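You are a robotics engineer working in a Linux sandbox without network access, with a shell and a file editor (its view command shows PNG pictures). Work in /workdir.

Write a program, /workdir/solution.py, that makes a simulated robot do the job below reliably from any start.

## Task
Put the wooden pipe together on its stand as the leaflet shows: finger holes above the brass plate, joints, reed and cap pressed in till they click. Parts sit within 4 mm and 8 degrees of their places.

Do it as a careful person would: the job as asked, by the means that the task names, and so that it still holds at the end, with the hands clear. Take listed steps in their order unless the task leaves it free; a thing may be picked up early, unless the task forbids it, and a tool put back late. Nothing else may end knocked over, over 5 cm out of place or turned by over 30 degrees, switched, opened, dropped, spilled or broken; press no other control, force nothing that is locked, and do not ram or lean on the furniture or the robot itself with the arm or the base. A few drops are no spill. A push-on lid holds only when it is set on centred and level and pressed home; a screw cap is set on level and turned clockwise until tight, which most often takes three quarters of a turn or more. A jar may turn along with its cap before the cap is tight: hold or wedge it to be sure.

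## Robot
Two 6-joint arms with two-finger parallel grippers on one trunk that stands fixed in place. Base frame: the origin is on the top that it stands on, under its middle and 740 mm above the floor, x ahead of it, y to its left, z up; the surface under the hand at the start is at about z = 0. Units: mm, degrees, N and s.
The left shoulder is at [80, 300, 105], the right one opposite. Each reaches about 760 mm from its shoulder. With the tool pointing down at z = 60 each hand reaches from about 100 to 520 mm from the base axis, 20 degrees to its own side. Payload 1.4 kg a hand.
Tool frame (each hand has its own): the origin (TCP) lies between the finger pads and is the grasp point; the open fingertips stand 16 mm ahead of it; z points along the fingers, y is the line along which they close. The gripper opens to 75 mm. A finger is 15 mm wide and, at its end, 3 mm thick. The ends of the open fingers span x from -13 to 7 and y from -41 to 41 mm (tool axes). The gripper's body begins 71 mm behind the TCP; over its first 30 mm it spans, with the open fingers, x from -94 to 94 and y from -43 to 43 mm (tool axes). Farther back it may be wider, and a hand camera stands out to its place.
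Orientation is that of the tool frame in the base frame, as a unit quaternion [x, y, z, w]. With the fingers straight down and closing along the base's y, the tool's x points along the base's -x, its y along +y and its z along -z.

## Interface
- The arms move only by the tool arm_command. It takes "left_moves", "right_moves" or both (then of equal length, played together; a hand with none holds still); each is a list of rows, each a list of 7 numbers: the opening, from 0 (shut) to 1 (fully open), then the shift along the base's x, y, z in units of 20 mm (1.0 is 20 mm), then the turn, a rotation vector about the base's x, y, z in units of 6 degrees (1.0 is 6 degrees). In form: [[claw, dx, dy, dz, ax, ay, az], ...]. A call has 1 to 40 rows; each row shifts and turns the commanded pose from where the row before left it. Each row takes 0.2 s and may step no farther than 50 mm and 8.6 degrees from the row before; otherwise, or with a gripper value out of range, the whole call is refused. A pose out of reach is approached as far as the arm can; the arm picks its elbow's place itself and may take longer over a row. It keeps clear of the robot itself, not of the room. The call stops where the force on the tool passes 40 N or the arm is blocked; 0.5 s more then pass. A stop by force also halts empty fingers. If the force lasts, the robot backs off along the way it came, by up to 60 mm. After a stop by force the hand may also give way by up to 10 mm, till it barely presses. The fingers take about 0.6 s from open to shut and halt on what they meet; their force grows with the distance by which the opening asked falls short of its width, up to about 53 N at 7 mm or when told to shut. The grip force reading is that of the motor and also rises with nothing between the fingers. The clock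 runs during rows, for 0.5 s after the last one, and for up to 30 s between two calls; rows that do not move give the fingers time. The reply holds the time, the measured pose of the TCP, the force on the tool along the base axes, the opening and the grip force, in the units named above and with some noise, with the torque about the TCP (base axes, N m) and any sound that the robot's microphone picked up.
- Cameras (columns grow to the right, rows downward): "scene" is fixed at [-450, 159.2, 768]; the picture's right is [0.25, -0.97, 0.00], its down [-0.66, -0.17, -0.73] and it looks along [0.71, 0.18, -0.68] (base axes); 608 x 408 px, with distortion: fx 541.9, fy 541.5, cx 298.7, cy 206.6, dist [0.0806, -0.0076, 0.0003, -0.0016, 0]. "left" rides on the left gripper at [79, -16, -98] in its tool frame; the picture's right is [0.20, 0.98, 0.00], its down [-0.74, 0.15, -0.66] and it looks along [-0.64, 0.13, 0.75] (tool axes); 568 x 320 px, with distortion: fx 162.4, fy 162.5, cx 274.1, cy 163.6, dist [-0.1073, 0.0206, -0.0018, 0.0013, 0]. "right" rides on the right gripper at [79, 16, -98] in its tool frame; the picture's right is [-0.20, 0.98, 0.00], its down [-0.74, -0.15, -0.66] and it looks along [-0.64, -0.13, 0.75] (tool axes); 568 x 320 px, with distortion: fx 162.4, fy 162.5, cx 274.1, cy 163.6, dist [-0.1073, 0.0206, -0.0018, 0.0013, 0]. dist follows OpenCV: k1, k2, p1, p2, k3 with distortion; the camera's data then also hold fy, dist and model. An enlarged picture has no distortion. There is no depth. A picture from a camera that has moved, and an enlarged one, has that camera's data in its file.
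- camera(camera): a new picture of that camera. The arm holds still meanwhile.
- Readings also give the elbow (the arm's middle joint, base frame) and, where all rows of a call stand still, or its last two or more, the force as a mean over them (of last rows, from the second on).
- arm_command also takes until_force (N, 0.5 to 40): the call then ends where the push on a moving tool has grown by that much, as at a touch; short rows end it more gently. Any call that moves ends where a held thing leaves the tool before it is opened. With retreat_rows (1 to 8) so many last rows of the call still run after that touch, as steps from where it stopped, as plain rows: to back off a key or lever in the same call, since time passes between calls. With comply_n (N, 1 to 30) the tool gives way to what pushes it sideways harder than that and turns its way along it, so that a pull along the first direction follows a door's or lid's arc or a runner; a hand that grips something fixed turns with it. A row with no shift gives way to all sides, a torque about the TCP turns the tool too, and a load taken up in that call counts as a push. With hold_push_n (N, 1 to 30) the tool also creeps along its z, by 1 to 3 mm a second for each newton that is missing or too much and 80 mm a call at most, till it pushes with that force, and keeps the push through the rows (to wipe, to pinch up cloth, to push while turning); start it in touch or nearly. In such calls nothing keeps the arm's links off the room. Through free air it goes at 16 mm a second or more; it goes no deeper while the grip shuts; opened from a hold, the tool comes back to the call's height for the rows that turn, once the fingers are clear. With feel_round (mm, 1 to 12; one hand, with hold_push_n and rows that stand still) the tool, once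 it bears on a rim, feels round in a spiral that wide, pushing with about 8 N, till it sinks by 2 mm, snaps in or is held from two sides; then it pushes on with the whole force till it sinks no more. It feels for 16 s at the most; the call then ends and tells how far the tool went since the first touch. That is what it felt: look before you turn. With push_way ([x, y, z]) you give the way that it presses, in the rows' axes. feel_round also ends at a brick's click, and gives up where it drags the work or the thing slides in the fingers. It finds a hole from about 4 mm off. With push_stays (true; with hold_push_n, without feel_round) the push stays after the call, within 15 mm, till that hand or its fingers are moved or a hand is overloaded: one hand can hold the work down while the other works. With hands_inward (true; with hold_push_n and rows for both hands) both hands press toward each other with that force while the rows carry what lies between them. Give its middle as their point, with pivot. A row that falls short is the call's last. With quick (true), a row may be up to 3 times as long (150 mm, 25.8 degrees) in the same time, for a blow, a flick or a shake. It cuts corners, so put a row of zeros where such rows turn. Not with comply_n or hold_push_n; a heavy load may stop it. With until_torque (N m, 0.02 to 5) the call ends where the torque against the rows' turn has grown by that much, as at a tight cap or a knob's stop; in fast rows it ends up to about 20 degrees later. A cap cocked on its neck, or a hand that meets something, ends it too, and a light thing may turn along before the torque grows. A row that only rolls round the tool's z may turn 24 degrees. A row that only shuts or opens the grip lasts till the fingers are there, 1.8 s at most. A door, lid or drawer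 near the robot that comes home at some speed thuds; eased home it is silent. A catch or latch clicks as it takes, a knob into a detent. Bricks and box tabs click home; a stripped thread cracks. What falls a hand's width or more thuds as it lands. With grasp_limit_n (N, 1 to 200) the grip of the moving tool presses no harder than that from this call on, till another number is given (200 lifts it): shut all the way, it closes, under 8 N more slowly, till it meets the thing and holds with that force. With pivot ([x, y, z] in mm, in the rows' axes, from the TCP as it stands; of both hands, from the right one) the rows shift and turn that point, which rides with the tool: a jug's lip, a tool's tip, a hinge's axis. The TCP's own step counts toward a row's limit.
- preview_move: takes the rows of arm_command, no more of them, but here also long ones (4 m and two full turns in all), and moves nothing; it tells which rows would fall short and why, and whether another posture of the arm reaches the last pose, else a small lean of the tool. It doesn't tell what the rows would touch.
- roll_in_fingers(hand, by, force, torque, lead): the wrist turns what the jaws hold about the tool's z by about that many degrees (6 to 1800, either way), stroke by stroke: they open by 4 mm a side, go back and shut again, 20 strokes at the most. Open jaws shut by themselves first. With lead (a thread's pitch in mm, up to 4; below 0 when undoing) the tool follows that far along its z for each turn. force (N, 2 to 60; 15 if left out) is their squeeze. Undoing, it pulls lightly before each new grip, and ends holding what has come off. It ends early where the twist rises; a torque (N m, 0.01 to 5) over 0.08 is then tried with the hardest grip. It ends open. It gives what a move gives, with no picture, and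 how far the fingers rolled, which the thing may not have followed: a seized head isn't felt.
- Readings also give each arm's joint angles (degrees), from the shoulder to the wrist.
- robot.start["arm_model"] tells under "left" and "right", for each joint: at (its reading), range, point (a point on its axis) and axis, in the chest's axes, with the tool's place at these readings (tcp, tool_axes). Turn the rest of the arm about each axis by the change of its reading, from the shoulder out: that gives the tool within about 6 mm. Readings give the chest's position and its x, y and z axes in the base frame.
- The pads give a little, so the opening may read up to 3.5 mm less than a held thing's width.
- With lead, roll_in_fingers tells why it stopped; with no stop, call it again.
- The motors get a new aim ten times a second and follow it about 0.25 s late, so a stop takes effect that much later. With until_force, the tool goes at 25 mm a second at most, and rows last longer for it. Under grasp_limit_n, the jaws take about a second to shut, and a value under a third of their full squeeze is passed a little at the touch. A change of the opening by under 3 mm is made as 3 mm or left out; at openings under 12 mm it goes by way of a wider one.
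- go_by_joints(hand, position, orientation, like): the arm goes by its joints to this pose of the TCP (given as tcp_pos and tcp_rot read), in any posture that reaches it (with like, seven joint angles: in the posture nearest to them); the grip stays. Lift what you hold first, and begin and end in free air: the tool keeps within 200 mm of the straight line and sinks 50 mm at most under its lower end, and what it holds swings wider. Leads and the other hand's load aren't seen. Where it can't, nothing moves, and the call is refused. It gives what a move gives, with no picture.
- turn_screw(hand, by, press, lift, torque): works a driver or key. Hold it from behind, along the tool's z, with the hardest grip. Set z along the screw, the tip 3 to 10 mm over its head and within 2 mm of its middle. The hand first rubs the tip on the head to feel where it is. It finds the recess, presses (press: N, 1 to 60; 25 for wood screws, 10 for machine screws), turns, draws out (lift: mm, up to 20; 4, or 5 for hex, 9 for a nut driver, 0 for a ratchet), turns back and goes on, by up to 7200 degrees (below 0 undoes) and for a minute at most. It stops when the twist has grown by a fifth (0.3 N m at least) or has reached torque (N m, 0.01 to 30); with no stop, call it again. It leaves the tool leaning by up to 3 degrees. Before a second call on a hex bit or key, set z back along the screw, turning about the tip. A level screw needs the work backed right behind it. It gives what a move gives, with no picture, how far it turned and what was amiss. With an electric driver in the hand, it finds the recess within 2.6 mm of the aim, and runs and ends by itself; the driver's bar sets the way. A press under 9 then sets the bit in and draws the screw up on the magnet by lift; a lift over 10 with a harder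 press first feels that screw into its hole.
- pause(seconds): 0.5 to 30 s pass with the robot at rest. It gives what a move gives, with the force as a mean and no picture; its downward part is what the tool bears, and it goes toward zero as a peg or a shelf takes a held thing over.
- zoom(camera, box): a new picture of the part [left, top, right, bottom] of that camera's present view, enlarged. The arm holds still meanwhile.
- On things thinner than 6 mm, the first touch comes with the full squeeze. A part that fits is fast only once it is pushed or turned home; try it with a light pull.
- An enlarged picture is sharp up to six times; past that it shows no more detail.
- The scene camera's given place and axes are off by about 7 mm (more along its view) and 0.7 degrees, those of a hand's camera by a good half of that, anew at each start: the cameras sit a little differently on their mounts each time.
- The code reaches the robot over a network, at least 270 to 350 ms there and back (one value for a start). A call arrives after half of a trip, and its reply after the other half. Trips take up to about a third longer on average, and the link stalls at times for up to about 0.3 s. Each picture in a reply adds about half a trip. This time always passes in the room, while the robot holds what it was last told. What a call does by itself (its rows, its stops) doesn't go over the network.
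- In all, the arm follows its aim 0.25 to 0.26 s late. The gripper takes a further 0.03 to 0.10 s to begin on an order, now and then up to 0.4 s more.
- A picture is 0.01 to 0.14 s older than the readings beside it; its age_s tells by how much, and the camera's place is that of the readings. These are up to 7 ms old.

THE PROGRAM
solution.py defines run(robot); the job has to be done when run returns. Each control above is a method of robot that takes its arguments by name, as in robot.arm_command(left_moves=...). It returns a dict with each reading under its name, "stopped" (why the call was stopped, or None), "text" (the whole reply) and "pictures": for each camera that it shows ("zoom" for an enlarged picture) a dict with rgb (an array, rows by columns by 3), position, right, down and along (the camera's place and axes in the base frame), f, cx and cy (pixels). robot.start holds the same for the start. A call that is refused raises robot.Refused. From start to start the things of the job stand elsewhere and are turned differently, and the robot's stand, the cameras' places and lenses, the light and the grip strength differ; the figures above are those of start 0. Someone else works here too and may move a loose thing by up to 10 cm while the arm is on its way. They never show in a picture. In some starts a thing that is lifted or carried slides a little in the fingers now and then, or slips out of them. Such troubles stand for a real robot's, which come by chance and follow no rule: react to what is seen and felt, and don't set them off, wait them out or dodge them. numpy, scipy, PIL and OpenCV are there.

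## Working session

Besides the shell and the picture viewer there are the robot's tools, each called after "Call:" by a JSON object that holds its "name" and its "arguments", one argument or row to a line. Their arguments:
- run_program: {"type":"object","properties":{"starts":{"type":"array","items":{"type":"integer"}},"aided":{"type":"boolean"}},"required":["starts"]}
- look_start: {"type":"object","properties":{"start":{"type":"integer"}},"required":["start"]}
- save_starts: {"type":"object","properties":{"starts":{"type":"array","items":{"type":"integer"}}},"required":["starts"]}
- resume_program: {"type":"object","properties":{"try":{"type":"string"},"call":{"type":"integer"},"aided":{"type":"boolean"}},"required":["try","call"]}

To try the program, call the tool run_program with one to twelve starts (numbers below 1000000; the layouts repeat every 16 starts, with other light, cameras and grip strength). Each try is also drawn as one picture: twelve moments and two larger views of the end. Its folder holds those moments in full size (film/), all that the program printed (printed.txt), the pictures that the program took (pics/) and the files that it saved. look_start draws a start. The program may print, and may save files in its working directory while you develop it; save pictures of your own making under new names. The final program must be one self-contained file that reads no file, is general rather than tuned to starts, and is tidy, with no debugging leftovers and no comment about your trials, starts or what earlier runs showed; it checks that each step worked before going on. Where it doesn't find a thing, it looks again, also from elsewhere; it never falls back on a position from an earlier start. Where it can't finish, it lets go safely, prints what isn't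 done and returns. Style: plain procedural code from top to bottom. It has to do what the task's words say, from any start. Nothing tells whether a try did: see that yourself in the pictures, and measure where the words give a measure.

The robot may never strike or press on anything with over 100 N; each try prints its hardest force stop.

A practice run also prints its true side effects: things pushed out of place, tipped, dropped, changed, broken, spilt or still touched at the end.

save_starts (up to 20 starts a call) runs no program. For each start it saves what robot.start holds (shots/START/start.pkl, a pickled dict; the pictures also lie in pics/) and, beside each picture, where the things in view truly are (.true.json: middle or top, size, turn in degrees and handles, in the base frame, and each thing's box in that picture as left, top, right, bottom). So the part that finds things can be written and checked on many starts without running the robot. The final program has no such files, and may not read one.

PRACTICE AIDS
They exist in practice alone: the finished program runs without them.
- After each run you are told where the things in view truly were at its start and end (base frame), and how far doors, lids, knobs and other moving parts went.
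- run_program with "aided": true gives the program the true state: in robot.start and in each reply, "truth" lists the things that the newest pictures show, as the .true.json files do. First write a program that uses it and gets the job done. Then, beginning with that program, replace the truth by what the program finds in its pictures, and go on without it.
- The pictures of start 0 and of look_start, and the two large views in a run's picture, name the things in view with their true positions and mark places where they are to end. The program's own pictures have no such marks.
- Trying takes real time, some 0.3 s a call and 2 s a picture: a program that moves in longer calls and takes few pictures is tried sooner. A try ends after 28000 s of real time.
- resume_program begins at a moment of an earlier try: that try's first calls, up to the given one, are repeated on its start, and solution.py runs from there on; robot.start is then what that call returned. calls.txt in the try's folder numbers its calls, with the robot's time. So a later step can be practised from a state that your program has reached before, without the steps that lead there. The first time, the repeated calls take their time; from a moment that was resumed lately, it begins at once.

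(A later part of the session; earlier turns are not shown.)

```bash
cd /workdir && cat src/g_find.py src/h_paths.py src/i_moves.py
```

```text
# ---------------------------------------------------------------- finding things

def shades(pic):
    """Brightness, redness and yellowness of each pixel, as logarithms and against the table's."""
    values = np.log(cv2.GaussianBlur(pic.rgb.astype(np.float32), (0, 0), 1.0) + 12) @ SHADES.T
    few = values[::4, ::4].reshape(-1, 3)
    wood = few[np.linalg.norm(few[:, 1:] - pic.tint, axis=1) < 0.09]
    return values - np.float32(np.median(wood, 0) if len(wood) > 200 else [np.median(few[:, 0]), *pic.tint])


def colour_maps(pic):
    """For each colour, the chance that a pixel has it rather than the table's or another."""
    if pic.colours is None:
        values = shades(pic)
        odds = {name: (1 + np.square((values - np.float32(mean)) / np.float32(spread)).sum(2) / 10) ** -6.5
                / np.float32(np.prod(spread)) for name, (mean, spread) in COLOURS.items()}
        odds["boxwood"] += odds.pop("lit boxwood")
        pic.colours = {name: odds[name] / (odds[name] + odds["table"] * (name != "table") + 4) for name in odds}
        ink = cv2.morphologyEx(values[..., 0], cv2.MORPH_BLACKHAT, np.ones((9, 9))) > 0.5
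        pic.colours["white"] *= np.minimum(1, 40 * cv2.GaussianBlur(np.float32(ink), (0, 0), 16))
    return pic.colours


def free_pixels(w, pic, but=()):
    """A mask without the robot and without the things that are known."""
    to_camera = inverse(camera_of(w, pic.joints, pic.by_hand))
    mask = np.ones(pic.rgb.shape[:2], np.float32)
    for ball in placed(to_camera, robot_balls(w, pic.joints, pic.opening)):
        if ball[2] > ball[3] + 15:
            cv2.circle(mask, pixels(pic, ball[:3]).astype(int).tolist(), int(ball[3] * pic.focal / ball[2]), 0, -1)
    for other in w.things:
        corners = carry(to_camera @ place_of(w, other), SHAPES[other].corners)
        corners = corners[corners[:, 2] > 10]
        if other not in but and len(corners):
            cv2.fillConvexPoly(mask, cv2.convexHull(pixels(pic, corners).astype(np.int32)), 0)
    return mask


def colour_match(pic, name, seen, mask=1):
    """How well a pose has the thing's colours inside and the table's around it."""
    form, maps = SHAPES[name], colour_maps(pic)

    def mean(image, points):
        return sample(image * mask, pixels(pic, carry(seen, points))).mean(-1)

    colour, points = form.paint[0]
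    match = mean(maps[colour], points) * (0.4 + 0.6 * mean(maps["table"] * (1 - maps[colour]), form.halo)
                                          - 0.4 * mean(maps[colour], form.halo))
    for colour, points in form.paint[1:]:
        match = match * (0.6 + 0.4 * mean(maps[colour], points))
    return match


def proposals(w, pic, name, rest, centre, radius, mask):
    """The few poses within radius of centre at which the colours fit best."""
    form, to_camera = SHAPES[name], inverse(camera_of(w, pic.joints, pic.by_hand))
    colour, points = form.paint[0]
    anchor = carry(rest, points[len(points) // 2:])[0]
    step, far = np.clip(form.size / 12, 2.5, 15), radius + form.size
    places = patch(*(np.arange(c - far, c + far, step) for c in centre[:2]), anchor[2])
    places = places[sample(colour_maps(pic)[colour] * mask, pixels(pic, carry(to_camera, places))) > 0.5]
    round_about = rest[2, 2] > 0.9 and form.turned
    yaws = np.arange(0, 360, 60 if round_about else 6 if form.size > 200 else 15)
    poses = pose(np.eye(3), places)[:, None] @ turn(Z, yaws) @ shift(*-anchor) @ rest
    poses = poses.reshape(-1, 4, 4)
    middles = carry(poses, [form.middle])[:, 0]
    keep = np.linalg.norm(middles[:, :2] - centre[:2], axis=1) < radius
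    keep &= within(pic, pixels(pic, carry(to_camera, middles)), 8)
    if name == "leaflet":  # it stands ahead and shows its front to both the robot and the camera
        keep &= (middles[:, 0] > 200) & ((poses[:, :3, Y] * unit(middles)).sum(1) > 0.1)
        keep &= ((to_camera @ poses)[:, :3, :3] @ LEAFLET_BACK * unit(carry(to_camera, middles))).sum(1) > 0.2
    poses, middles = poses[keep], middles[keep]
    match = np.concatenate([colour_match(pic, name, to_camera @ part, mask)
                            for part in np.array_split(poses, len(poses) // 20000 + 1)])
    best = []
    while len(match) and match.max() > 0.15 and len(best) < (16 if form.size > 200 else 4):
        k = match.argmax()
        best.append(poses[k])
        alike = round_about | ((poses[:, :3, :3] * poses[k, :3, :3]).sum((1, 2)) > 2.7)
        match[alike & (np.linalg.norm(middles - middles[k], axis=1) < min(form.size / 2, 40))] = 0
    return best


def seek(w, pic, name, rests, centre, radius, under=None):
    """The best fit of a thing that rests within radius of centre, with its merit; or None."""
    mask, camera, form = free_pixels(w, pic, [under]), camera_of(w, pic.joints, pic.by_hand), SHAPES[name]
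    slack = [3 + form.size / 20] * 2 + [0.5, 0.5, 0.5, 10]

    def fitted(T):
        fit = fit_outline(w, pic, name, *expect(w, pic, new_spot(name, T, slack)), farthest=12)
        if fit and fit.share > (0.6 if form.size > 60 or name in RACKED else 0.8):
            fit.colour = colour_match(pic, name, fit.seen, mask)
            fit.merit = fit.score + fit.grain + 0.7 * fit.colour
            middle = carry(camera @ fit.seen, [form.middle])[0]
            yaw = gap(camera @ fit.seen, T)[5]
            fit.pose = shift(*middle[:2], 0) @ turn(Z, yaw) @ shift(*-carry(T, [form.middle])[0, :2], 0) @ T
            return fit
        return None

    fits = [fitted(T) for rest in rests for T in proposals(w, pic, name, rest, centre, radius, mask)]
    for _ in range(2):
        fits = sorted(filter(None, fits), key=lambda fit: -fit.merit)
        fits += [fitted(fit.pose) for fit in fits[:2]]
    return max(filter(None, fits), key=lambda fit: fit.merit, default=None)
# ---------------------------------------------------------------- keeping clear

MAST = [lathe((0, 0), (50, 0), (50, 110), (0, 110)),
        block(np.r_[ring(28, 100), ring(150, 700) - [105, 0, 0]])]
PEDESTAL = [lathe((0, -105), (45, -105), (45, 40), (0, 40)), block(mirrored((40, 105, -105), (40, 105, -47)))]
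EASEL = [block(np.r_[on_board([-212, 212], [0, 300], 2), patch([-212, 212], [100], [0, 262])]),
         block(patch([-2000, 2000], [130, 900], [-50, 1500]))]  # and the wall behind it
TIPS = np.tile(FINGER[:, 2] > -12, 2)


def room(solids, T, balls):
    """The gap between each ball and the nearest of these solids."""
    at = (balls[..., :3] - T[:3, 3]) @ T[:3, :3]
    gaps = [np.full(at.shape[:-1], np.inf)]
    for solid in solids:
        if "walls" in solid:
            side = np.stack([np.hypot(at[..., 0], at[..., 1]), at[..., 2]], -1)
            gaps.append((side @ solid["walls"][:, :2].T + solid["walls"][:, 2]).max(-1))
        elif "planes" in solid:
            gaps.append((at @ solid["planes"][:, :3].T + solid["planes"][:, 3]).max(-1))
    return np.min(gaps, 0) - balls[..., 3]


def room_about(w, balls, but=()):
    """The gap between each ball and the things on the table, the mast and the other arm."""
    gaps = room([*MAST, w.idle_box], shift(*w.errors[BASE][:3]), balls)
    standing = {name: place_of(w, name) for name in w.things if not spot_of(w, name).held}
    for name, T in {**w.lost, **standing}.items():
        form = SHAPES[name]
        if name == "leaflet":
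            gaps = np.minimum(gaps, room(EASEL, T, balls))
        elif name not in but:
            near = np.linalg.norm(balls[..., :3] - carry(T, [form.middle])[0], axis=-1) < form.size + balls[..., 3] + 40
            gaps[near] = np.minimum(gaps[near], room(form.solids, T, balls[near]))
    return gaps


def room_from_arm(chain, balls):
    """The gap between each ball and the arm's own pedestal and upper arm."""
    at = (balls[..., :3] - chain[:, 1, None, :3, 3]) @ chain[:, 1, :3, :3]
    at[..., 2] -= np.clip(at[..., 2], 0, 240)
    return np.minimum(room(PEDESTAL, shift(*chain[0, 0, :3, 3]), balls), np.linalg.norm(at, axis=-1) - 42 - balls[..., 3])


def clearance(w, joints, opening):
    """For a row of postures, the room of the fingertips and of all the rest."""
    chain, read = true_frames(w, joints), frames(joints, w.base)
    parts = [finger_balls(opening)]
    for name in w.things:
        if spot_of(w, name).held:
            corners = carry(spot_of(w, name).pose, SHAPES[name].corners)
            parts.append(np.c_[corners, np.ones(len(corners))])
    balls = np.concatenate([placed(chain[:, -1], np.concatenate(parts)), body_balls(w, chain)], 1)
    gaps = room_about(w, balls)
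    upper, hand = len(UPPER_ARM), len(UPPER_ARM) + len(FOREARM)
    gaps[:, :-upper] = np.minimum(gaps[:, :-upper], balls[:, :-upper, 2] - balls[:, :-upper, 3] - w.floor)
    own = np.minimum(room_from_arm(chain, balls[:, :-hand]).min(1) + 8,
                     2 * room_from_arm(read, placed(read[:, -1], np.r_[parts[0], GRIPPER])).min(1))
    tips = np.r_[TIPS, np.zeros(gaps.shape[1] - len(TIPS), bool)]
    return gaps[:, tips].min(1), np.min([gaps[:, ~tips].min(1), own, wrist_radius(joints) / 3 - 8], 0)


def route(w, goal, margin):
    """Postures from the present one to goal that keep clear, by a lazily checked road map; or None."""
    ends = np.array([w.joints, goal])
    weights = np.array([1, 1, 0.8, 0.5, 0.4, 0.25])
    tight = np.minimum(*clearance(w, ends, w.opening)) - 1

    def free(joints):
        away = np.linalg.norm((joints[:, None] - ends) * weights, axis=2)
        return np.minimum(*clearance(w, joints, w.opening)) > np.minimum(margin, (tight + margin / 10 * away).min(1))

    def free_line(a, b):
        return free(np.linspace(a, b, int(np.linalg.norm((b - a) * weights) / 1.5) + 3)[1:-1]).all()

    if free_line(*ends):
        return list(ends)
    share = np.clip(w.random.uniform(-0.4, 1.4, (400, 1)), 0, 1)
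    tools = true_tool(w, ends[0] + share * (ends[1] - ends[0]))
    lifts = w.random.normal([0, 0, 90, 0, 0, 0], [50, 50, 60, 10, 10, 10], (400, 6)) * w.random.uniform(0.3, 1.2, (400, 1))
    lifted = joints_for(w, moved(tools, lifts))
    tucked = (ends[0] + share * (ends[1] - ends[0])) * [1, 0.3, 0.3, 0.3, 0.5, 1] + [0, -20, 55, 30, 0, 0]
    nodes = np.r_[lifted, tucked + w.random.normal(0, 15, (400, 6))]
    nodes = w.random.permutation(nodes[leeway(nodes) > 2])
    nodes = np.r_[ends, nodes[free(nodes)][:150]]
    costs = np.linalg.norm((nodes[:, None] - nodes) * weights, axis=2) ** 1.5 + 25
    checked = set()
    for _ in range(400):
        came_from = dijkstra(costs, indices=0, return_predecessors=True)[1]
        if came_from[1] < 0:
            break
        path = [1]
        while path[0]:
            path.insert(0, came_from[path[0]])
        for a, b in zip(path, path[1:]):
            if (a, b) not in checked and not free_line(nodes[a], nodes[b]):
                costs[a, b] = costs[b, a] = 0
                break
            checked.add((a, b))
        else:
            kept = [0]
            while kept[-1] < len(path) - 1:
                i = kept[-1]
                kept.append(next(j for j in range(len(path) - 1, i, -1)
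                                 if j == i + 1 or free_line(nodes[path[i]], nodes[path[j]])))
            return [nodes[path[i]] for i in kept]
    return None
# ---------------------------------------------------------------- moving

MOST_LEAD = np.array([9, 9, 9, 2.5, 2.5, 2.5])  # how far the aim may lie off to make up for friction


def tool_read(reply, hand):
    return pose(Rotation.from_quat(reply[hand + "_tcp_rot"]).as_matrix(), reply[hand + "_tcp_pos"])


def take_reading(w, reply):
    w.read = tool_read(reply, w.hand)
    w.joints = solve_joints(w.read, w.base)
    w.opening, w.force = reply[w.hand + "_width"], np.array(reply[w.hand + "_ft_force"])
    w.slipped |= "left the tool" in reply["text"]
    if any(sound in reply["text"].partition("heard")[2] for sound in ("snap", "click")):
        w.clicked.add(w.part)
    for line in reply["text"].split("\n"):  #DEV
        if line and not line.startswith(("left", "right", "chest", "t:", "stops so")): dbg('TEXT', line[:200])  #DEV


def as_read(w, joints):
    return frames(joints, w.base)[..., -1, :, :]


def lag(w):
    return np.clip(gap(w.aimed, w.read), -MOST_LEAD, MOST_LEAD)


def strain(w, aimed):
    """How far an aim lies from the tool. Past 1 the robot drops it between two calls."""
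    return (np.linalg.norm(gap(aimed, w.read).reshape(2, 3), axis=1) / [100, 25]).max()


def rows_for(w, aims, stride):
    """Rows that lead the commanded pose through these poses."""
    rows = []
    for before, after in zip([w.aimed, *aims], aims):
        step = gap(after, before)
        count = int(max(np.linalg.norm(step[:3]) / stride, np.linalg.norm(step[3:]) / 8)) + 1
        rows += [[w.claw, *(step[:3] / 20 / count).tolist(), *(step[3:] / 6 / count).tolist()]] * count
    return rows


def command(w, postures, stride=45, lead=np.zeros(6), **options):
    """Moves through joint postures; false if the arm was stopped or fell short."""
    if not np.isfinite(postures).all():
        return False
    aims = moved(as_read(w, np.array(postures)), lead)
    rows, w.aimed = rows_for(w, aims, stride), aims[-1]
    for first in range(0, len(rows), 40):
        reply = w.robot.arm_command(**{w.hand + "_moves": rows[first:first + 40]}, **options)
        take_reading(w, reply)
        if reply["stopped"] or "out of reach" in reply["text"]:
            break
    else:
        if strain(w, w.aimed) < 0.98:
            return True
    w.aimed = w.read
    return False


def in_reach(w, postures):
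    """Whether the robot, which keeps clear of itself, would follow these postures."""
    rows = rows_for(w, as_read(w, np.array(postures)), 45)
    return "fall short" not in w.robot.preview_move(**{w.hand + "_moves": rows[:40]})["text"]


def set_fingers(w, opening, **options):
    w.claw = float(np.clip(opening / 75, 0, 1))
    command(w, [w.joints] * 2, lead=gap(w.aimed, as_read(w, w.joints)), **options)
    w.slipped = False


def travel(w, goal):
    """Goes to a posture by a clear way; false if there is none or the arm does not get there."""
    if leeway(goal) < 0:
        return False
    for margin in w.margin * np.array([1, 0.7, 0.4]):
        path = route(w, goal, margin)
        if path is None:
            continue
        postures = []
        for a, b in zip(path, path[1:]):
            tools = as_read(w, np.linspace(a, b, 9))
            steps = gap(tools[1:], tools[:-1]).reshape(8, 2, 3)
            count = int(np.linalg.norm(steps, axis=2).max(0) @ [8 / 40, 8 / 14] * (w.margin / margin) ** 0.5) + 2
            share = np.linspace(0, 1, count + 1)[1:, None]
            postures += list(a + (b - a) * (share + share * share * (3 - 2 * share)) / 2)
        if in_reach(w, postures):
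            done = command(w, postures)
            if wrist_radius(np.array(path)).min() < 80:  # the hand creeps on after passing near the arm's axis
                take_reading(w, w.robot.pause(seconds=2))
            if done and strain(w, w.aimed) < 0.3:
                return True
            break
    if strain(w, w.aimed) >= 0.3:
        w.aimed = w.read
    if not w.slipped:
        w.refused.append(goal)
    return False


def straight(w, tool, stride=8, **options):
    """Moves the tool straight to a true pose."""
    start = true_tool(w, w.joints)
    step = gap(tool, start)
    count = int(max(np.linalg.norm(step[:3]) / stride, np.linalg.norm(step[3:]) / 4)) + 1
    postures = joints_for(w, moved(start, np.linspace(0, 1, count + 1)[1:, None] * step))
    return leeway(postures).min() > -1 and command(w, postures, lead=0.8 * lag(w), **options)


def home_in(w, tool, tolerance=0.7, tries=4):
    """Takes out what friction leaves between the tool and its goal."""
    goal = joints_for(w, tool)
    wish = as_read(w, goal)
    for _ in range(tries):
        if np.linalg.norm(gap(wish, w.read)[:3]) < tolerance:
            break
        command(w, [goal], lead=np.clip(gap(w.aimed, wish) + 0.7 * gap(wish, w.read), -MOST_LEAD, MOST_LEAD))


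def reach(w, tool, stride=8, tolerance=0.7):
    """Goes straight and exactly to a tool pose; false if it does not get there."""
    done = straight(w, tool, stride)
    if done:
        home_in(w, tool, tolerance)
    return done and np.linalg.norm(gap(tool, true_tool(w, w.joints))[:3]) < 5


def torques(w, joints):
    """N m at each joint for a newton that the tool pushes down."""
    chain = frames(joints, w.base)
    return -np.degrees(joint_twists(chain, chain[..., -1, :3, 3])[..., Z, :]) / 1000
```

```bash
cd /workdir && cat src/j_look.py src/k_close.py
```

```text
# ---------------------------------------------------------------- looking

ON_TABLE = (60, 60, 0.3, 0.4, 0.4, 30)
FALLEN = (60, 60, 2, 5, 5, 30)
IN_HAND = (3, 0.4, 3, 1, 5, 1)
ON_PIPE = (3, 3, 3, 2, 2, 5)
WIDE_VIEW = np.array([[-1.1, -1.05, 1], [1.1, -1.05, 1], [-1.1, 0.1, 1], [1.1, 0.1, 1]])


def picture(w, points=None, camera=None):
    """An enlarged picture round some points, by default from the hand and of the table before it."""
    camera = camera or w.hand
    lens = w.lenses[camera]
    size = np.array(lens["rgb"].shape[1::-1], float)
    if points is None and camera == "scene":
        box = [0, 0, *size]
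    else:
        rays = WIDE_VIEW if points is None else carry(inverse(camera_of(w, w.joints, camera != "scene")), points)
        rays = np.clip(rays[:, :2] / np.maximum(rays[:, 2:], 1), -1.5, 1.5)
        square = (rays ** 2).sum(1, keepdims=True)
        uv = rays * (1 + square * (lens["dist"][0] + square * lens["dist"][1])) * lens["f"] + [lens["cx"], lens["cy"]]
        half = size / 2 * np.clip(((np.ptp(uv, axis=0) + 12 * (points is not None)) / size).max(), 1 / 6, 0.75)
        centre = np.clip((uv.min(0) + uv.max(0)) / 2, half, size - half)
        box = [*(centre - half), *(centre + half)]
    reply = w.robot.zoom(camera=camera, box=[round(float(v), 1) for v in box])
    return read_picture(w, reply["pictures"]["zoom"], camera != "scene")


def corners_of(w, name, border=0):
    corners = carry(place_of(w, name), SHAPES[name].corners)
    return corners + border * unit(corners - corners.mean(0))


def middle_of(w, name):
    return carry(place_of(w, name), [SHAPES[name].middle])[0]


def keep(w, name, fit):
    fit.spot = w.things[name]
    spot_of(w, name).views += 1
    w.sightings.append(fit)


def refind(w, pic, name, expected, spread):
    """Fits a thing whose place in the picture is unsure, from where its colours fit best; or None."""
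    guesses = moved(expected, w.random.multivariate_normal(np.zeros(6), 2 * spread, 2000))
    best = np.argsort(-colour_match(pic, name, guesses))[:6]
    fit = max((fit_outline(w, pic, name, guess, spread, farthest=12) for guess in guesses[best]), key=quality)
    return fit if quality(fit) > 1 and fit.share > 0.5 and colour_match(pic, name, fit.seen) > 0.3 else None


def observe(w, pic):
    """Refines the estimate with the known things that show, and gives their names."""
    seen = []
    for name in 2 * sorted(w.things, key=lambda name: (name == "leaflet", name != "stand", -SHAPES[name].size)):
        expected, spread = expect(w, pic, spot_of(w, name))
        points, _, share = shown_edges(w, pic, name, expected)
        if name in seen or share < 0.25 or SHAPES[name].size * pic.focal < 12 * np.linalg.norm(expected[:3, 3]):
            continue
        if swim(pic, expected, spread, carry(expected, points).mean(0)) < (35 if name == "leaflet" else 14):
            fit = fit_outline(w, pic, name, expected, spread)
        else:
            fit = refind(w, pic, name, expected, spread) if name not in ("leaflet", "rack") else None
        if quality(fit) > 0.8:
            keep(w, name, fit)
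            seen.append(name)
            adjust(w)
    return seen


def discover(w, pic, names):
    """Notes those of the named things that are found in a picture. What was handled may have fallen anywhere."""
    centre, radius = (w.base[:3, 3], 640) if pic.by_hand else (np.array([300, 0, 0]), 750)
    for name in sorted(set(names) - set(w.things), key=lambda name: -SHAPES[name].size):
        fallen = name in w.handled and name in STEPS
        rests = SHAPES[name].rests[name in RACKED:None if fallen else 1]
        fits = [seek(w, pic, name, rests, centre, radius)]
        for under in set(TOPS) & set(w.things):
            raised = [shift(0, 0, TOPS[under]) @ rest for rest in rests if fallen]
            if under == "rack" and name in RACKED:
                raised.append(SHAPES[name].rests[0])
            fits.append(seek(w, pic, name, raised, middle_of(w, under), 70, under))
        fit = max((fit for fit in fits if fit and fit.colour > 0.2), key=lambda fit: fit.merit, default=None)
        for f in filter(None, fits): dbg('seek', name, f.merit, f.score, f.grain, f.colour, f.share, f.pose)  #DEV
        if fit and fit.merit > (1.15 if name in RACKED else 1.3):
            note(w, name, fit.pose, FALLEN if fallen else ON_TABLE)
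            keep(w, name, fit)
            adjust(w)


def in_view(w, joints, target):
    """Whether neither a thing nor the arm itself stands between the hand's camera and a point."""
    line = np.c_[np.linspace(camera_of(w, joints)[:3, 3], target, 16)[:-1], np.full(15, 12)]
    apart = np.linalg.norm(line[:, :3] - target, axis=1) > 70
    return (room_about(w, line[apart]) > 0).all() and (room_from_arm(true_frames(w, joints[None]), line[None]) > 0).all()


def go_look(w, target, distance, merit):
    """Brings the hand's camera about that far from a point, to the best place by merit(joints, camera)."""
    count, draw = 4000, w.random.uniform
    azimuth = bearing(target - w.base[:3, 3]) + draw(-110, 110, count)
    tools = aim(azimuth, draw(0, 80, count)) @ turn(Z, draw(-70, 70, count))
    rays = unit(np.c_[draw(-0.7, 0.7, count), draw(-0.65, -0.3, count), np.ones(count)])
    tools[:, :3, 3] = target - carry(tools @ w.mount, (rays * distance * draw(0.9, 1.3, (count, 1)))[:, None])[:, 0]
    joints = joints_for(w, tools)
    joints = joints[(leeway(joints) > 5) & (wrist_radius(joints) > 85)]
    if not len(joints):
        return False
    score = merit(joints, camera_of(w, joints)[:, :3, 3]) - 0.002 * np.abs(joints - w.joints).sum(1)
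    order, tries = np.argsort(-score), 0
    for part in np.array_split(order, len(order) // 100 + 1):
        for k in part[np.minimum(*clearance(w, joints[part], w.opening)) > w.margin + 3]:
            if in_view(w, joints[k], target):
                if travel(w, joints[k]):
                    return True
                tries += 1
                if tries > 4:
                    return False
    return False


def news(w, name):
    """Merit of a view: how unsure the thing's pose in it is."""
    spot = spot_of(w, name)

    def merit(joints, _):
        by_errors, by_pose = predict(w, joints, True, spot.pose, False)[1:]
        by_errors = by_errors - by_pose @ spot.coupling
        weight = np.diag([3, 3, 1, 2, 2, 2])
        return np.linalg.slogdet(np.eye(6) + weight @ by_errors @ w.spread @ flip(by_errors) @ weight)[1] / 2

    return merit


def from_side(target, azimuth, elevation):
    """Merit of a view: how near it is to a direction."""
    wish = (turn(Z, azimuth) @ turn(Y, -elevation))[:3, 0]
    return lambda _, eyes: 4 * unit(eyes - target) @ wish


def search(w, names, centre, width, views):
    """Looks over the table, most of all within width of centre, till the named things are found."""
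    cells = patch(*(np.arange(c - 620, c + 621, 40) for c in w.base[:2, 3]), 0)
    distance = np.linalg.norm(cells[:, :2] - w.base[:2, 3], axis=1)
    clear = room_about(w, np.c_[cells, np.zeros(len(cells))], SHAPES) > 0
    cells = cells[(distance < 620) & (distance > 70) & clear]
    need = 1 / (1 + (np.linalg.norm(cells[:, :2] - centre[:2], axis=1) / width) ** 4)
    nearby = np.linalg.norm(cells[:, None] - cells, axis=2) < 110
    for _ in range(views):
        missing = set(names) - set(w.things)
        if not missing:
            break
        k = np.argmax(nearby @ need)
        target = middle_of(w, "rack") if "rack" in w.things and missing <= set(RACKED) - w.handled else cells[k]
        need[nearby[k]] *= 0.7
        if go_look(w, target, 280, from_side(target, w.random.uniform(0, 360), 75)):
            pic = picture(w)
            observe(w, pic)
            discover(w, pic, missing)
            at = carry(inverse(camera_of(w, pic.joints)), cells)
            shown = within(pic, pixels(pic, at), 15) * sample(free_pixels(w, pic), pixels(pic, at))
            need *= 1 - 0.85 * shown * (np.linalg.norm(at, axis=1) < 430)
    return set(names) <= set(w.things)


def calibrate(w):
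    """Looks at the stand from postures that tell most about the arm; false if it keeps showing elsewhere than expected."""
    pics = []
    for _ in range(12):
        if len(pics) < 8 and go_look(w, middle_of(w, "stand"), 260, news(w, "stand")):
            pic = picture(w)
            if "stand" in observe(w, pic):
                pics.append(pic)
            discover(w, pic, SHAPES)
    choose_twin(w, "stand", pics)
    return len(pics) > 5
# ---------------------------------------------------------------- looking closely

def quality(fit):
    return fit.score + fit.grain if fit and fit.count > 20 else 0


def loose_fit(w, pic, name, T):
    spot = spot_of(w, name)
    slack = np.minimum(spot.slack, [5, 5, 5, 10, 10, 10])
    return fit_outline(w, pic, name, *expect(w, pic, new_spot(name, T, slack, spot.held)))


def recheck(w, pic, name):
    """Finds a thing again that may have shifted a little; false if it does not show there."""
    spot = spot_of(w, name)
    expected, spread = expect(w, pic, spot)
    near, far = fit_outline(w, pic, name, expected, spread), loose_fit(w, pic, name, spot.pose)
    fit = far if quality(far) > quality(near) + 0.1 else near
    if quality(fit) < 0.8:
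        dbg('recheck', name, 'hand' if pic.by_hand else 'scene', 'FAIL', quality(near), quality(far), fit and fit.count)  #DEV
        return False
    miss = fit.offset - gap(expected, fit.about)
    surprise = miss @ np.linalg.solve(spread + np.linalg.inv(fit.information), miss)
    before = place_of(w, name)  #DEV
    if surprise > 20:
        note(w, name, spot.pose, spot.slack, spot.held)
    keep(w, name, fit)
    adjust(w)
    dbg('recheck', name, 'hand' if pic.by_hand else 'scene', quality(near), quality(far), fit.count, 'surprise', surprise, gap(place_of(w, name), before))  #DEV
    return True


def check(w, names, points=None):
    """Looks at things with the hand's camera and, if it can, the scene's; true if each shows in one."""
    seen = set()
    for name in names[:1] if points is not None else names:
        region = corners_of(w, name, 8) if points is None else points
        for camera in (w.hand, "scene"):
            eye = camera_of(w, w.joints, camera != "scene")
            lens = w.lenses[camera]
            at = carry(inverse(eye), region)
            inside = (np.abs(at[:, :2]) < at[:, 2:] * [lens["cx"], lens["cy"]] / lens["f"]).all(1)
            if camera != "scene" or np.mean(inside & in_sight(w, name, region, eye[:3, 3], w.joints, w.opening)) > 0.2:
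                pic = picture(w, region, camera)
                seen |= {other for other in ([name] if points is None else names) if recheck(w, pic, other)}
    return seen >= set(names)


def choose_twin(w, name, pics):
    """Settles which way round a nearly symmetric thing is."""
    if name not in TWINS or not pics:
        return
    spot = spot_of(w, name)
    fits = [[loose_fit(w, pic, name, spot.pose @ twin) for pic in pics] for twin in TWINS[name]]
    merits = [sum(quality(fit) + colour_match(pic, name, fit.seen) for fit, pic in zip(row, pics) if fit)
              for row in fits]
    best = int(np.argmax(merits))
    dbg('twins', name, ' '.join('%.2f' % m for m in merits))  #DEV
    if best:
        note(w, name, spot.pose @ TWINS[name][best], spot.slack, spot.held)
        for fit in fits[best]:
            if quality(fit) > 0.8:
                keep(w, name, fit)
        adjust(w)


def spin_estimate(w, name, angle):
    spot, spin = spot_of(w, name), turn(Z, angle)
    spot.pose, spot.guess = spot.pose @ spin, spot.guess @ spin
    for fit in w.sightings:
        if fit.spot == w.things[name]:
            fit.about = fit.about @ spin


def find_holes(w, pic, name):
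    """Turns the estimate of a joint to where its finger holes show; false if they don't."""
    fit = fit_outline(w, pic, name, *expect(w, pic, spot_of(w, name)))
    if quality(fit) < 0.8:
        return False
    camera, angles = camera_of(w, pic.joints, pic.by_hand), np.arange(0, 360, 1.0)
    spots = turn(Z, angles[:, None]) @ shift(0, -np.array(HOLES[name])[:, 0], np.array(HOLES[name])[:, 1])
    disc = ring(2.2, 0, 8)[:, [0, 2, 1]]
    points = carry(spots, np.r_[disc, disc / 2, disc / 2 + 7 * UP, disc / 2 - 7 * UP])
    uv = pixels(pic, carry(fit.seen, points.reshape(-1, 3))).reshape(points.shape[:-1] + (2,))
    light = 2 * np.log(sample(pic.tones, uv)[..., 0] + 1)
    contrast = np.minimum(light[..., 16:24].mean(-1), light[..., 24:].mean(-1)) - light[..., :16].mean(-1)
    centres = spots[..., :3, 3]
    facing = (unit(inverse(fit.seen)[:3, 3] - centres) * -spots[..., :3, 1]).sum(-1)
    shown = in_sight(w, name, carry(camera @ fit.seen, centres.reshape(-1, 3)), camera[:3, 3],
                     pic.joints, pic.opening).reshape(facing.shape)
    shown &= (facing > 0.2) & within(pic, uv).all(-1)
    dark = (contrast * shown).sum(1) / np.maximum(shown.sum(1), 2)
    k = dark.argmax()
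    dbg('holes', name, k, dark[k], facing[k].mean(), shown[k].sum())  #DEV
    if dark[k] < 0.6 or facing[k].mean() < 0.35:
        if dark[k] < 0.3 and (shown[0] * facing[0]).mean() > 0.55:
            w.faced.discard(name)
        return False
    around = np.arange(-20, 21)
    angle = k + np.average(around, weights=np.maximum(dark[(k + around) % 360] - 0.6 * dark[k], 0))
    spin_estimate(w, name, angle)
    w.faced.add(name)
    dbg('holes at', wrap(angle), 'yaw', bearing(place_of(w, name)[:3, 0]), 'stand', bearing(place_of(w, "stand")[:3, 0]))  #DEV
    return True


def inspect(w, name, elevation=55):
    """Looks at a thing from two sides; false if it is not where it was."""
    pics, there, azimuth = [], False, bearing(w.base[:3, 3] - middle_of(w, name))
    for side in (-50, 50, 0):
        target = middle_of(w, name)
        if len(pics) < 2 and go_look(w, target, 130 + SHAPES[name].size, from_side(target, azimuth + side, elevation)):
            pic = picture(w, corners_of(w, name, 12))
            if shown_edges(w, pic, name, expect(w, pic, spot_of(w, name))[0])[2] < 0.2:
                continue
            there = recheck(w, pic, name)
            if there:
                pics.append(pic)
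                if name in HOLES and name not in w.faced:
                    find_holes(w, pic, name)
    choose_twin(w, name, pics)
    if name == "reed" and len(pics) == 2:
        w.faced.add(name)
    return there


def forget(w, name):
    """A thing is not where it should be. Till it is found the arm keeps off that place, or the table under the hand."""
    w.lost[name] = shift(0, 0, -middle_of(w, name)[2] * spot_of(w, name).held) @ place_of(w, name)
    w.faced.discard(name)
    del w.things[name]
```

```bash
cd /workdir && cat src/l_grasp.py src/z_run.py
```

```text
# ---------------------------------------------------------------- grasping

AZIMUTHS = np.arange(5, 360, 10)
BACK, SPARE = 45, 16  # the fingers come from so far back, so much wider than the part


def tip_height(grips):
    tips = placed(grips, FINGER[FINGER[:, 2] > -12])
    return (tips[..., 2] - tips[..., 3]).min(-1)


def grasps(name, spins):
    """Tool poses in a part's frame: a row for each direction round it, a column for each style."""
    tilt, way, roll = grid(np.arange(0, 151, 7.5), np.arange(len(HOLDS[name].ways)), [0, 180])
    height, x, z, lowest = HOLDS[name].ways[way].T
    styles = shift(0, 0, height) @ aim(0, tilt) @ turn(Z, roll) @ shift(-x, 0, -z)
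    return turn(Z, np.asarray(spins)[:, None]) @ shift(0, 0, np.clip(lowest - tip_height(styles), 0, 4.5)) @ styles


def steady(grips):
    """Whether the fingers can press the reed in: high enough, and 15 degrees off its flat side, where it can't roll."""
    return (np.abs(np.abs(grips[..., 1, 1]) - np.cos(np.radians(15))) < 0.01) & (tip_height(grips) > 15)


def off_blade(grips):
    """Whether the fingers stay under the reed's blade, so that they can't pinch its edges."""
    blade = carry(inverse(grips), stem(31, 43, 4))[..., None, ::2]
    return (np.linalg.norm(blade - FINGER[:, :3:2], axis=-1) > FINGER[:, 3]).all((-1, -2))


def ease(w, name, T, grips, rise, any_side=False):
    """How well the hand can come, take a part at T and rise, for each grasp; -inf where it can't."""
    trial = SimpleNamespace(**{**vars(w), "things": dict(w.things), "spots": list(w.spots)})
    note(trial, name, T, ON_PIPE)
    tools = T @ grips
    joints = joints_for(w, np.array([tools, tools @ shift(0, 0, -BACK), shift(0, 0, rise) @ tools]))
    play = leeway(joints).min(0)
    reached, out = play > 3, np.full(play.shape, -np.inf)
    if reached.any():
        joints = joints[:, reached]
        gaps = clearance(trial, joints.reshape(-1, 6), HOLDS[name].width + SPARE)
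        tips, rest = np.reshape(gaps, (2, 3, -1)).min(1)
        cost = 2 * np.exp(-play[reached] / 10) + np.exp(-tips / 2) + 3 * np.exp(-rest / 6) + np.abs(joints[0, :, 4]) / 150
        for posture in w.refused:
            cost += 2 * np.exp(-np.linalg.norm(joints - posture, axis=2).min(0) / 25)
        least = np.clip(rest[tips > -0.5].max(initial=-99) - 2, -11, 3)  # less room will do where there is no more
        out[reached] = np.where((tips > -0.5) & (rest > least), -cost, -np.inf)
    if name == "reed" and not any_side:
        out -= np.where(steady(grips), 0, np.where(off_blade(grips), 3, np.inf))
    return out


def strength(w, tools):
    """Merit of tool poses for pressing down: the joints give little, and their aims stay in range."""
    joints = joints_for(w, tools)
    give = GIVE * torques(w, joints)
    merit = sum(0.4 * (leeway(joints + force * give) > 0) for force in range(16, 41, 4)) - 2.8
    return merit - np.nan_to_num(np.abs(give).sum(-1))


def spins_for(T):
    """From where a part can be taken: all round if it stands, else from above."""
    return AZIMUTHS if abs(T[2, 2]) > 0.7 else bearing(-T[2, :3]) + np.array([0, -10, 10, -20, 20])


def holding(w):
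    """Whether the fingers are still as wide as when the part was last seen between them."""
    return not w.slipped and abs(w.opening - w.width) < 4


def in_hand(w, name):
    """Looks where the held part is now, also if it has slid far; false if it is not between the fingers."""
    spot = spot_of(w, name)
    if w.slipped or not spot.held:
        return False
    if holding(w) and check(w, [name]):
        return True
    tool = true_tool(w, w.joints)
    slides = np.multiply.outer(np.arange(0, 31, 5), [-tool[2, :3], spot.pose[:3, 2], -spot.pose[:3, 2]])
    guesses = pose(np.eye(3), slides.reshape(-1, 3)) @ spot.pose
    guesses = [T for T in guesses if room(SHAPES[name].solids, T, finger_balls(0)).min() < 0]
    pic = picture(w, corners_of(w, name, 30))
    fits = [loose_fit(w, pic, name, T) for T in guesses]
    best = max(fits, key=quality)
    dbg('slid', w.opening, *[quality(fit) for fit in fits])  #DEV
    if quality(best) > 1:
        note(w, name, guesses[fits.index(best)], IN_HAND, held=True)
        keep(w, name, best)
        adjust(w)
        w.width = w.opening
    return holding(w)


def take(w, name, grip):
    """Closes the fingers on a part, after a last look; false if it has moved or is not between them."""
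    before = place_of(w, name)
    set_fingers(w, HOLDS[name].width + SPARE)
    if not travel(w, joints_for(w, before @ grip @ shift(0, 0, -BACK))) or not check(w, [name]):
        return False
    tool = place_of(w, name) @ grip
    if np.abs(gap(tool, before @ grip)).max() > 8:
        return False
    if straight(w, tool @ shift(0, 0, -BACK + 12)) and reach(w, tool):
        set_fingers(w, 0, grasp_limit_n=HOLDS[name].squeeze)
        dbg('gripped', w.opening, gap(true_tool(w, w.joints), tool))  #DEV
        if -5 < w.opening - HOLDS[name].width < 3:
            w.width = w.opening
            held = inverse(true_tool(w, w.joints)) @ place_of(w, name)
            note(w, name, shift(0, -carry(held, [UP * HOLDS[name].height])[0, 1], 0) @ held, IN_HAND, held=True)
            w.handled.add(name)
            return True
    w.refused.append(joints_for(w, tool))
    back_off(w, name)
    return False


def back_off(w, name):
    set_fingers(w, HOLDS[name].width + SPARE)
    straight(w, true_tool(w, w.joints) @ shift(0, 0, -BACK), 6)


def yaw_of(T):
    return bearing(T[..., :3, 0])


def wished_yaw(w, name):
    """The thick joint has to face as the stand does, and what it carries as it does."""
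    return yaw_of(place_of(w, "thick joint" if name in RACKED else "stand"))


def facing_error(w, name, yaw):
    """How far a part with that yaw has yet to turn."""
    return wrap(wished_yaw(w, name) - yaw, 180 if name == "reed" else 360)


def place_for(w, name, height, yaw=0):
    """The part upright at a height over the foot of what it goes on."""
    under = place_of(w, STEPS[name].on)
    top = carry(under, [UP * SHAPES[STEPS[name].on].height])[0]
    return shift(*top[:2], under[2, 3] + height) @ turn(Z, yaw)


def room_for(w, name, places):
    corners = SHAPES[name].corners
    return room_about(w, placed(places, np.c_[corners, np.zeros(len(corners))]), [name]).min(-1)


def free_places(w, name, T):
    """The part resting as at T, at clear places between those where things have stood."""
    form, count = SHAPES[name], 400
    corners = w.table[w.random.integers(len(w.table), size=(count, 3))]
    x, y = (w.random.dirichlet([1, 1, 1], count)[..., None] * corners).sum(1).T
    T = shift(*-carry(T, [form.middle])[0, :2], -carry(T, form.corners)[:, 2].min()) @ T
    places = shift(x, y, 0) @ turn(Z, w.random.uniform(0, 360, count)) @ T
    return places[room_for(w, name, places) > 30]


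def plan_carry(w, name):
    """The best grasp, and either the yaw that the part gets on the pipe or a better place to take it from."""
    T, rule = place_of(w, name), STEPS[name]
    spins, upright = spins_for(T), abs(T[2, 2]) > 0.7
    grips = grasps(name, spins)
    taking = ease(w, name, T, grips, 40) - (0 if upright else np.abs(spins - spins[0])[:, None] / 10)
    seated = place_for(w, name, rule.seat, wished_yaw(w, name))
    putting = ease(w, name, seated, grasps(name, AZIMUTHS), rule.entry - rule.seat + 20)
    putting -= 0.4 * np.abs(grips[0, :, 2, 2] + 0.85) + 0.5 * (grips[0, :, 2, 0] > 0.1)
    if rule.clicks and name not in HOLES:
        putting += strength(w, seated @ grasps(name, AZIMUTHS))
    yaws = wished_yaw(w, name) + AZIMUTHS - spins[:, None]
    merit = taking[:, None] + putting
    if name in w.faced and upright:
        errors = np.abs(facing_error(w, name, yaws))[..., None]
        merit -= np.sqrt(errors) / 20 + 0.6 * (errors > 1) * (name in RACKED)
    i, j, k = np.unravel_index(merit.argmax(), merit.shape)
    dbg('plan', name, merit.max(), 'pick', taking[i, k], 'put', putting[j, k], 'spin', spins[i], 'az', AZIMUTHS[j], 'tilt', np.degrees(np.arccos(-grips[0, k, 2, 2])), 'roll', k % 2 * 180, 'h', HOLDS[name].ways[k // 2 % len(HOLDS[name].ways)], 'feasible', np.isfinite(taking).sum(), np.isfinite(putting).sum())  #DEV
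    best, plan = merit.max() + 0.5, None
    if np.isfinite(best):
        plan = SimpleNamespace(grip=grips[i, k], yaw=yaws[i, j], relay=None)
    if best > -4 or (plan and name in RACKED) or not np.isfinite(taking.max()):
        return plan
    usable = np.isfinite(taking)
    for place in free_places(w, name, T)[:8 if upright else 60]:
        onward = (ease(w, name, place, grips if upright else grips[0], 40) + putting.max(0)).max()
        merit = taking[usable] + ease(w, name, place, grips[usable], 40) + onward
        if merit.max() > best:
            best, plan = merit.max(), SimpleNamespace(grip=grips[usable][merit.argmax()], relay=place)
    dbg('relay', best, plan and plan.relay)  #DEV
    return plan


def plan_shove(w, name):
    """A tool pose from which the shut fingers can push a part to where it has more room, and that push; or None."""
    T, corners, middle = place_of(w, name), corners_of(w, name), middle_of(w, name)
    floor, border = corners[:, 2].min(), ConvexHull(w.table).equations
    pushes = ring(1, 0, 24)[:, None] * np.arange(0, 141, 10)[:, None]
    places = pose(np.eye(3), pushes) @ T
    passing = np.minimum.accumulate(room_for(w, name, shift(0, 0, 2) @ places), 1)
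    outside = ((middle + pushes)[..., :2] @ border[:, :2].T + border[:, 2]).max(-1)
    gain = (np.minimum(room_for(w, name, shift(0, 0, -floor) @ places), 50) - 0.6 * np.maximum(outside, 20)
            - 0.1 * np.linalg.norm(pushes, axis=-1))
    gain = np.where(passing > min(passing[0, 0], 1) - 1.5, gain - gain[0, 0], -np.inf)
    count, draw = 300, w.random.uniform
    for i in np.argsort(-gain.max(1))[:(gain.max(1) > 5).sum()]:
        push = pushes[i, gain[i].argmax()]
        tools = aim(bearing(middle - w.base[:3, 3]) + draw(-180, 180, count), draw(0, 55, count))
        tools = tools @ turn(Z, draw(-180, 180, count)) @ shift(1, 0, -13.5)
        behind = ((middle - corners) @ unit(push)).max() + draw(6, 25, (count, 1))
        tools[:, :2, 3] += (middle - behind * unit(push))[:, :2]
        tools[:, 2, 3] += floor + 2.5 - tip_height(tools)
        way = np.r_[[40 * UP, 20 * UP], np.linspace(0 * push, push + 20 * unit(push), 6)]
        joints = joints_for(w, pose(np.eye(3), way[:, None]) @ tools)
        tools, joints = (a[..., leeway(joints).min(0) > 3, :] for a in (tools.reshape(-1, 16), joints))
        if len(tools):
            others = SimpleNamespace(**{**vars(w), "things": {key: k for key, k in w.things.items() if key != name}})
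            tips, rest = np.min([clearance(w if k < 3 else others, row, 0) for k, row in enumerate(joints)], 0)
            merit = np.where((tips > 0.5) & (rest > 1), np.minimum(rest, 12) - 20 * tools[:, 10], -np.inf)
            if np.isfinite(merit.max()):
                return tools[merit.argmax()].reshape(4, 4), push + 15 * unit(push)
    return None
# ---------------------------------------------------------------- the job

def begin(robot, hand):
    """All that is known at the start, for working with one hand."""
    start, other = robot.start, {"left": "right", "right": "left"}[hand]
    bases = {"left": shift(60, 300, 105), "right": shift(60, -300, 105)}
    w = SimpleNamespace(
        robot=robot, hand=hand, base=bases[hand], aimed=tool_read(start, hand), claw=1.0, lenses=start["pictures"],
        mount=inverse(tool_read(start, hand)) @ given_pose(start["pictures"][hand]),
        scene=given_pose(start["pictures"]["scene"]), random=np.random.default_rng(0),
        tints=np.zeros((2, len(TINTS), len(TINTS))), part=None, width=0, slipped=False, clicked=set(), handled=set(), refused=[], floor=120, margin=20)
    take_reading(w, start)
    clear_estimate(w)
    chain = frames(solve_joints(tool_read(start, other), bases[other]), bases[other])
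    w.idle = np.r_[placed(chain[-1], finger_balls(75)), body_balls(w, chain)]
    ends = (w.idle[:, :3] - w.idle[:, 3:]).min(0) * [1, 1, 0], (w.idle[:, :3] + w.idle[:, 3:]).max(0)
    w.idle_box = block(patch(*np.transpose(ends)))
    return w


def overview(w):
    """Finds the large things in the scene's picture, and gives the middle of the work place."""
    discover(w, picture(w, camera="scene"), ["leaflet", "stand", "rack", "bell"])
    places = [carry(place_of(w, name), [[0, -300 * (name == "leaflet"), 0]])[0] for name in w.things]
    return np.mean(places or [w.base[:3, 3] + [250, 0, 0]], axis=0)


def survey(w, centre):
    """Calibrates the arm and finds all things, from high above them at first; false if that fails."""
    straight(w, shift(0, 0, 150 - true_tool(w, w.joints)[2, 3]) @ true_tool(w, w.joints), 15)
    for _ in range(4):
        if search(w, ["leaflet", "stand"], centre, 250, 20) and calibrate(w):
            break
        moving = any(fit.by_hand for fit in w.sightings)
        clear_estimate(w)
        if moving:  # else the arm was held up by something that the scene's picture only seemed to show
            centre = overview(w)
    else:
        return False
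    for _ in range(3):
        w.floor = 0 if search(w, SHAPES, centre, 300, 20) else 70
        for name in [name for name in w.things if name != "leaflet" and spot_of(w, name).views < 2]:
            if not inspect(w, name):
                forget(w, name)
                del w.lost[name]
    w.floor, w.margin = 0, 15
    w.table = np.array([middle_of(w, name)[:2] for name in w.things if name != "leaflet"])
    return True


def step_back(w):
    """Lets go of what the hand may still hold, and takes the hand well away from everything."""
    for name in [name for name in w.things if spot_of(w, name).held]:
        let_go(w, name)
    if "stand" in w.things:
        postures = np.clip(w.random.normal(w.joints, 30, (2000, 6)), LOW + 10, HIGH - 10)
        away = np.linalg.norm((true_tool(w, postures) - place_of(w, "stand"))[:, :2, 3], axis=1)
        merit = (np.minimum(np.minimum(*clearance(w, postures, w.opening)), 60) + np.minimum(away, 180) / 3
                 - np.abs(postures - w.joints).sum(1) / 20)
        for posture in postures[np.argsort(-merit)[:8]]:
            if travel(w, posture):
                break


def run(robot):
    for hand in ("left", "right"):
        w = begin(robot, hand)
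        centre = overview(w)
        if centre[1] * w.base[1, 3] > 0:  # the things lie before this hand
            break
    undone = list(STEPS)
    try:
        if survey(w, centre) and make_room(w):
            while undone and fit_part(w, undone[0]):
                undone.pop(0)
            if not undone and not straighten(w):
                undone.append("setting the pipe straight")
    except robot.Refused as refusal:
        print("The robot refused a move:", refusal)
        w.aimed = w.read
    step_back(w)
    print("Not done: " + ", ".join(undone) + "." if undone else "The pipe is together.")
    return w  #DEV
```

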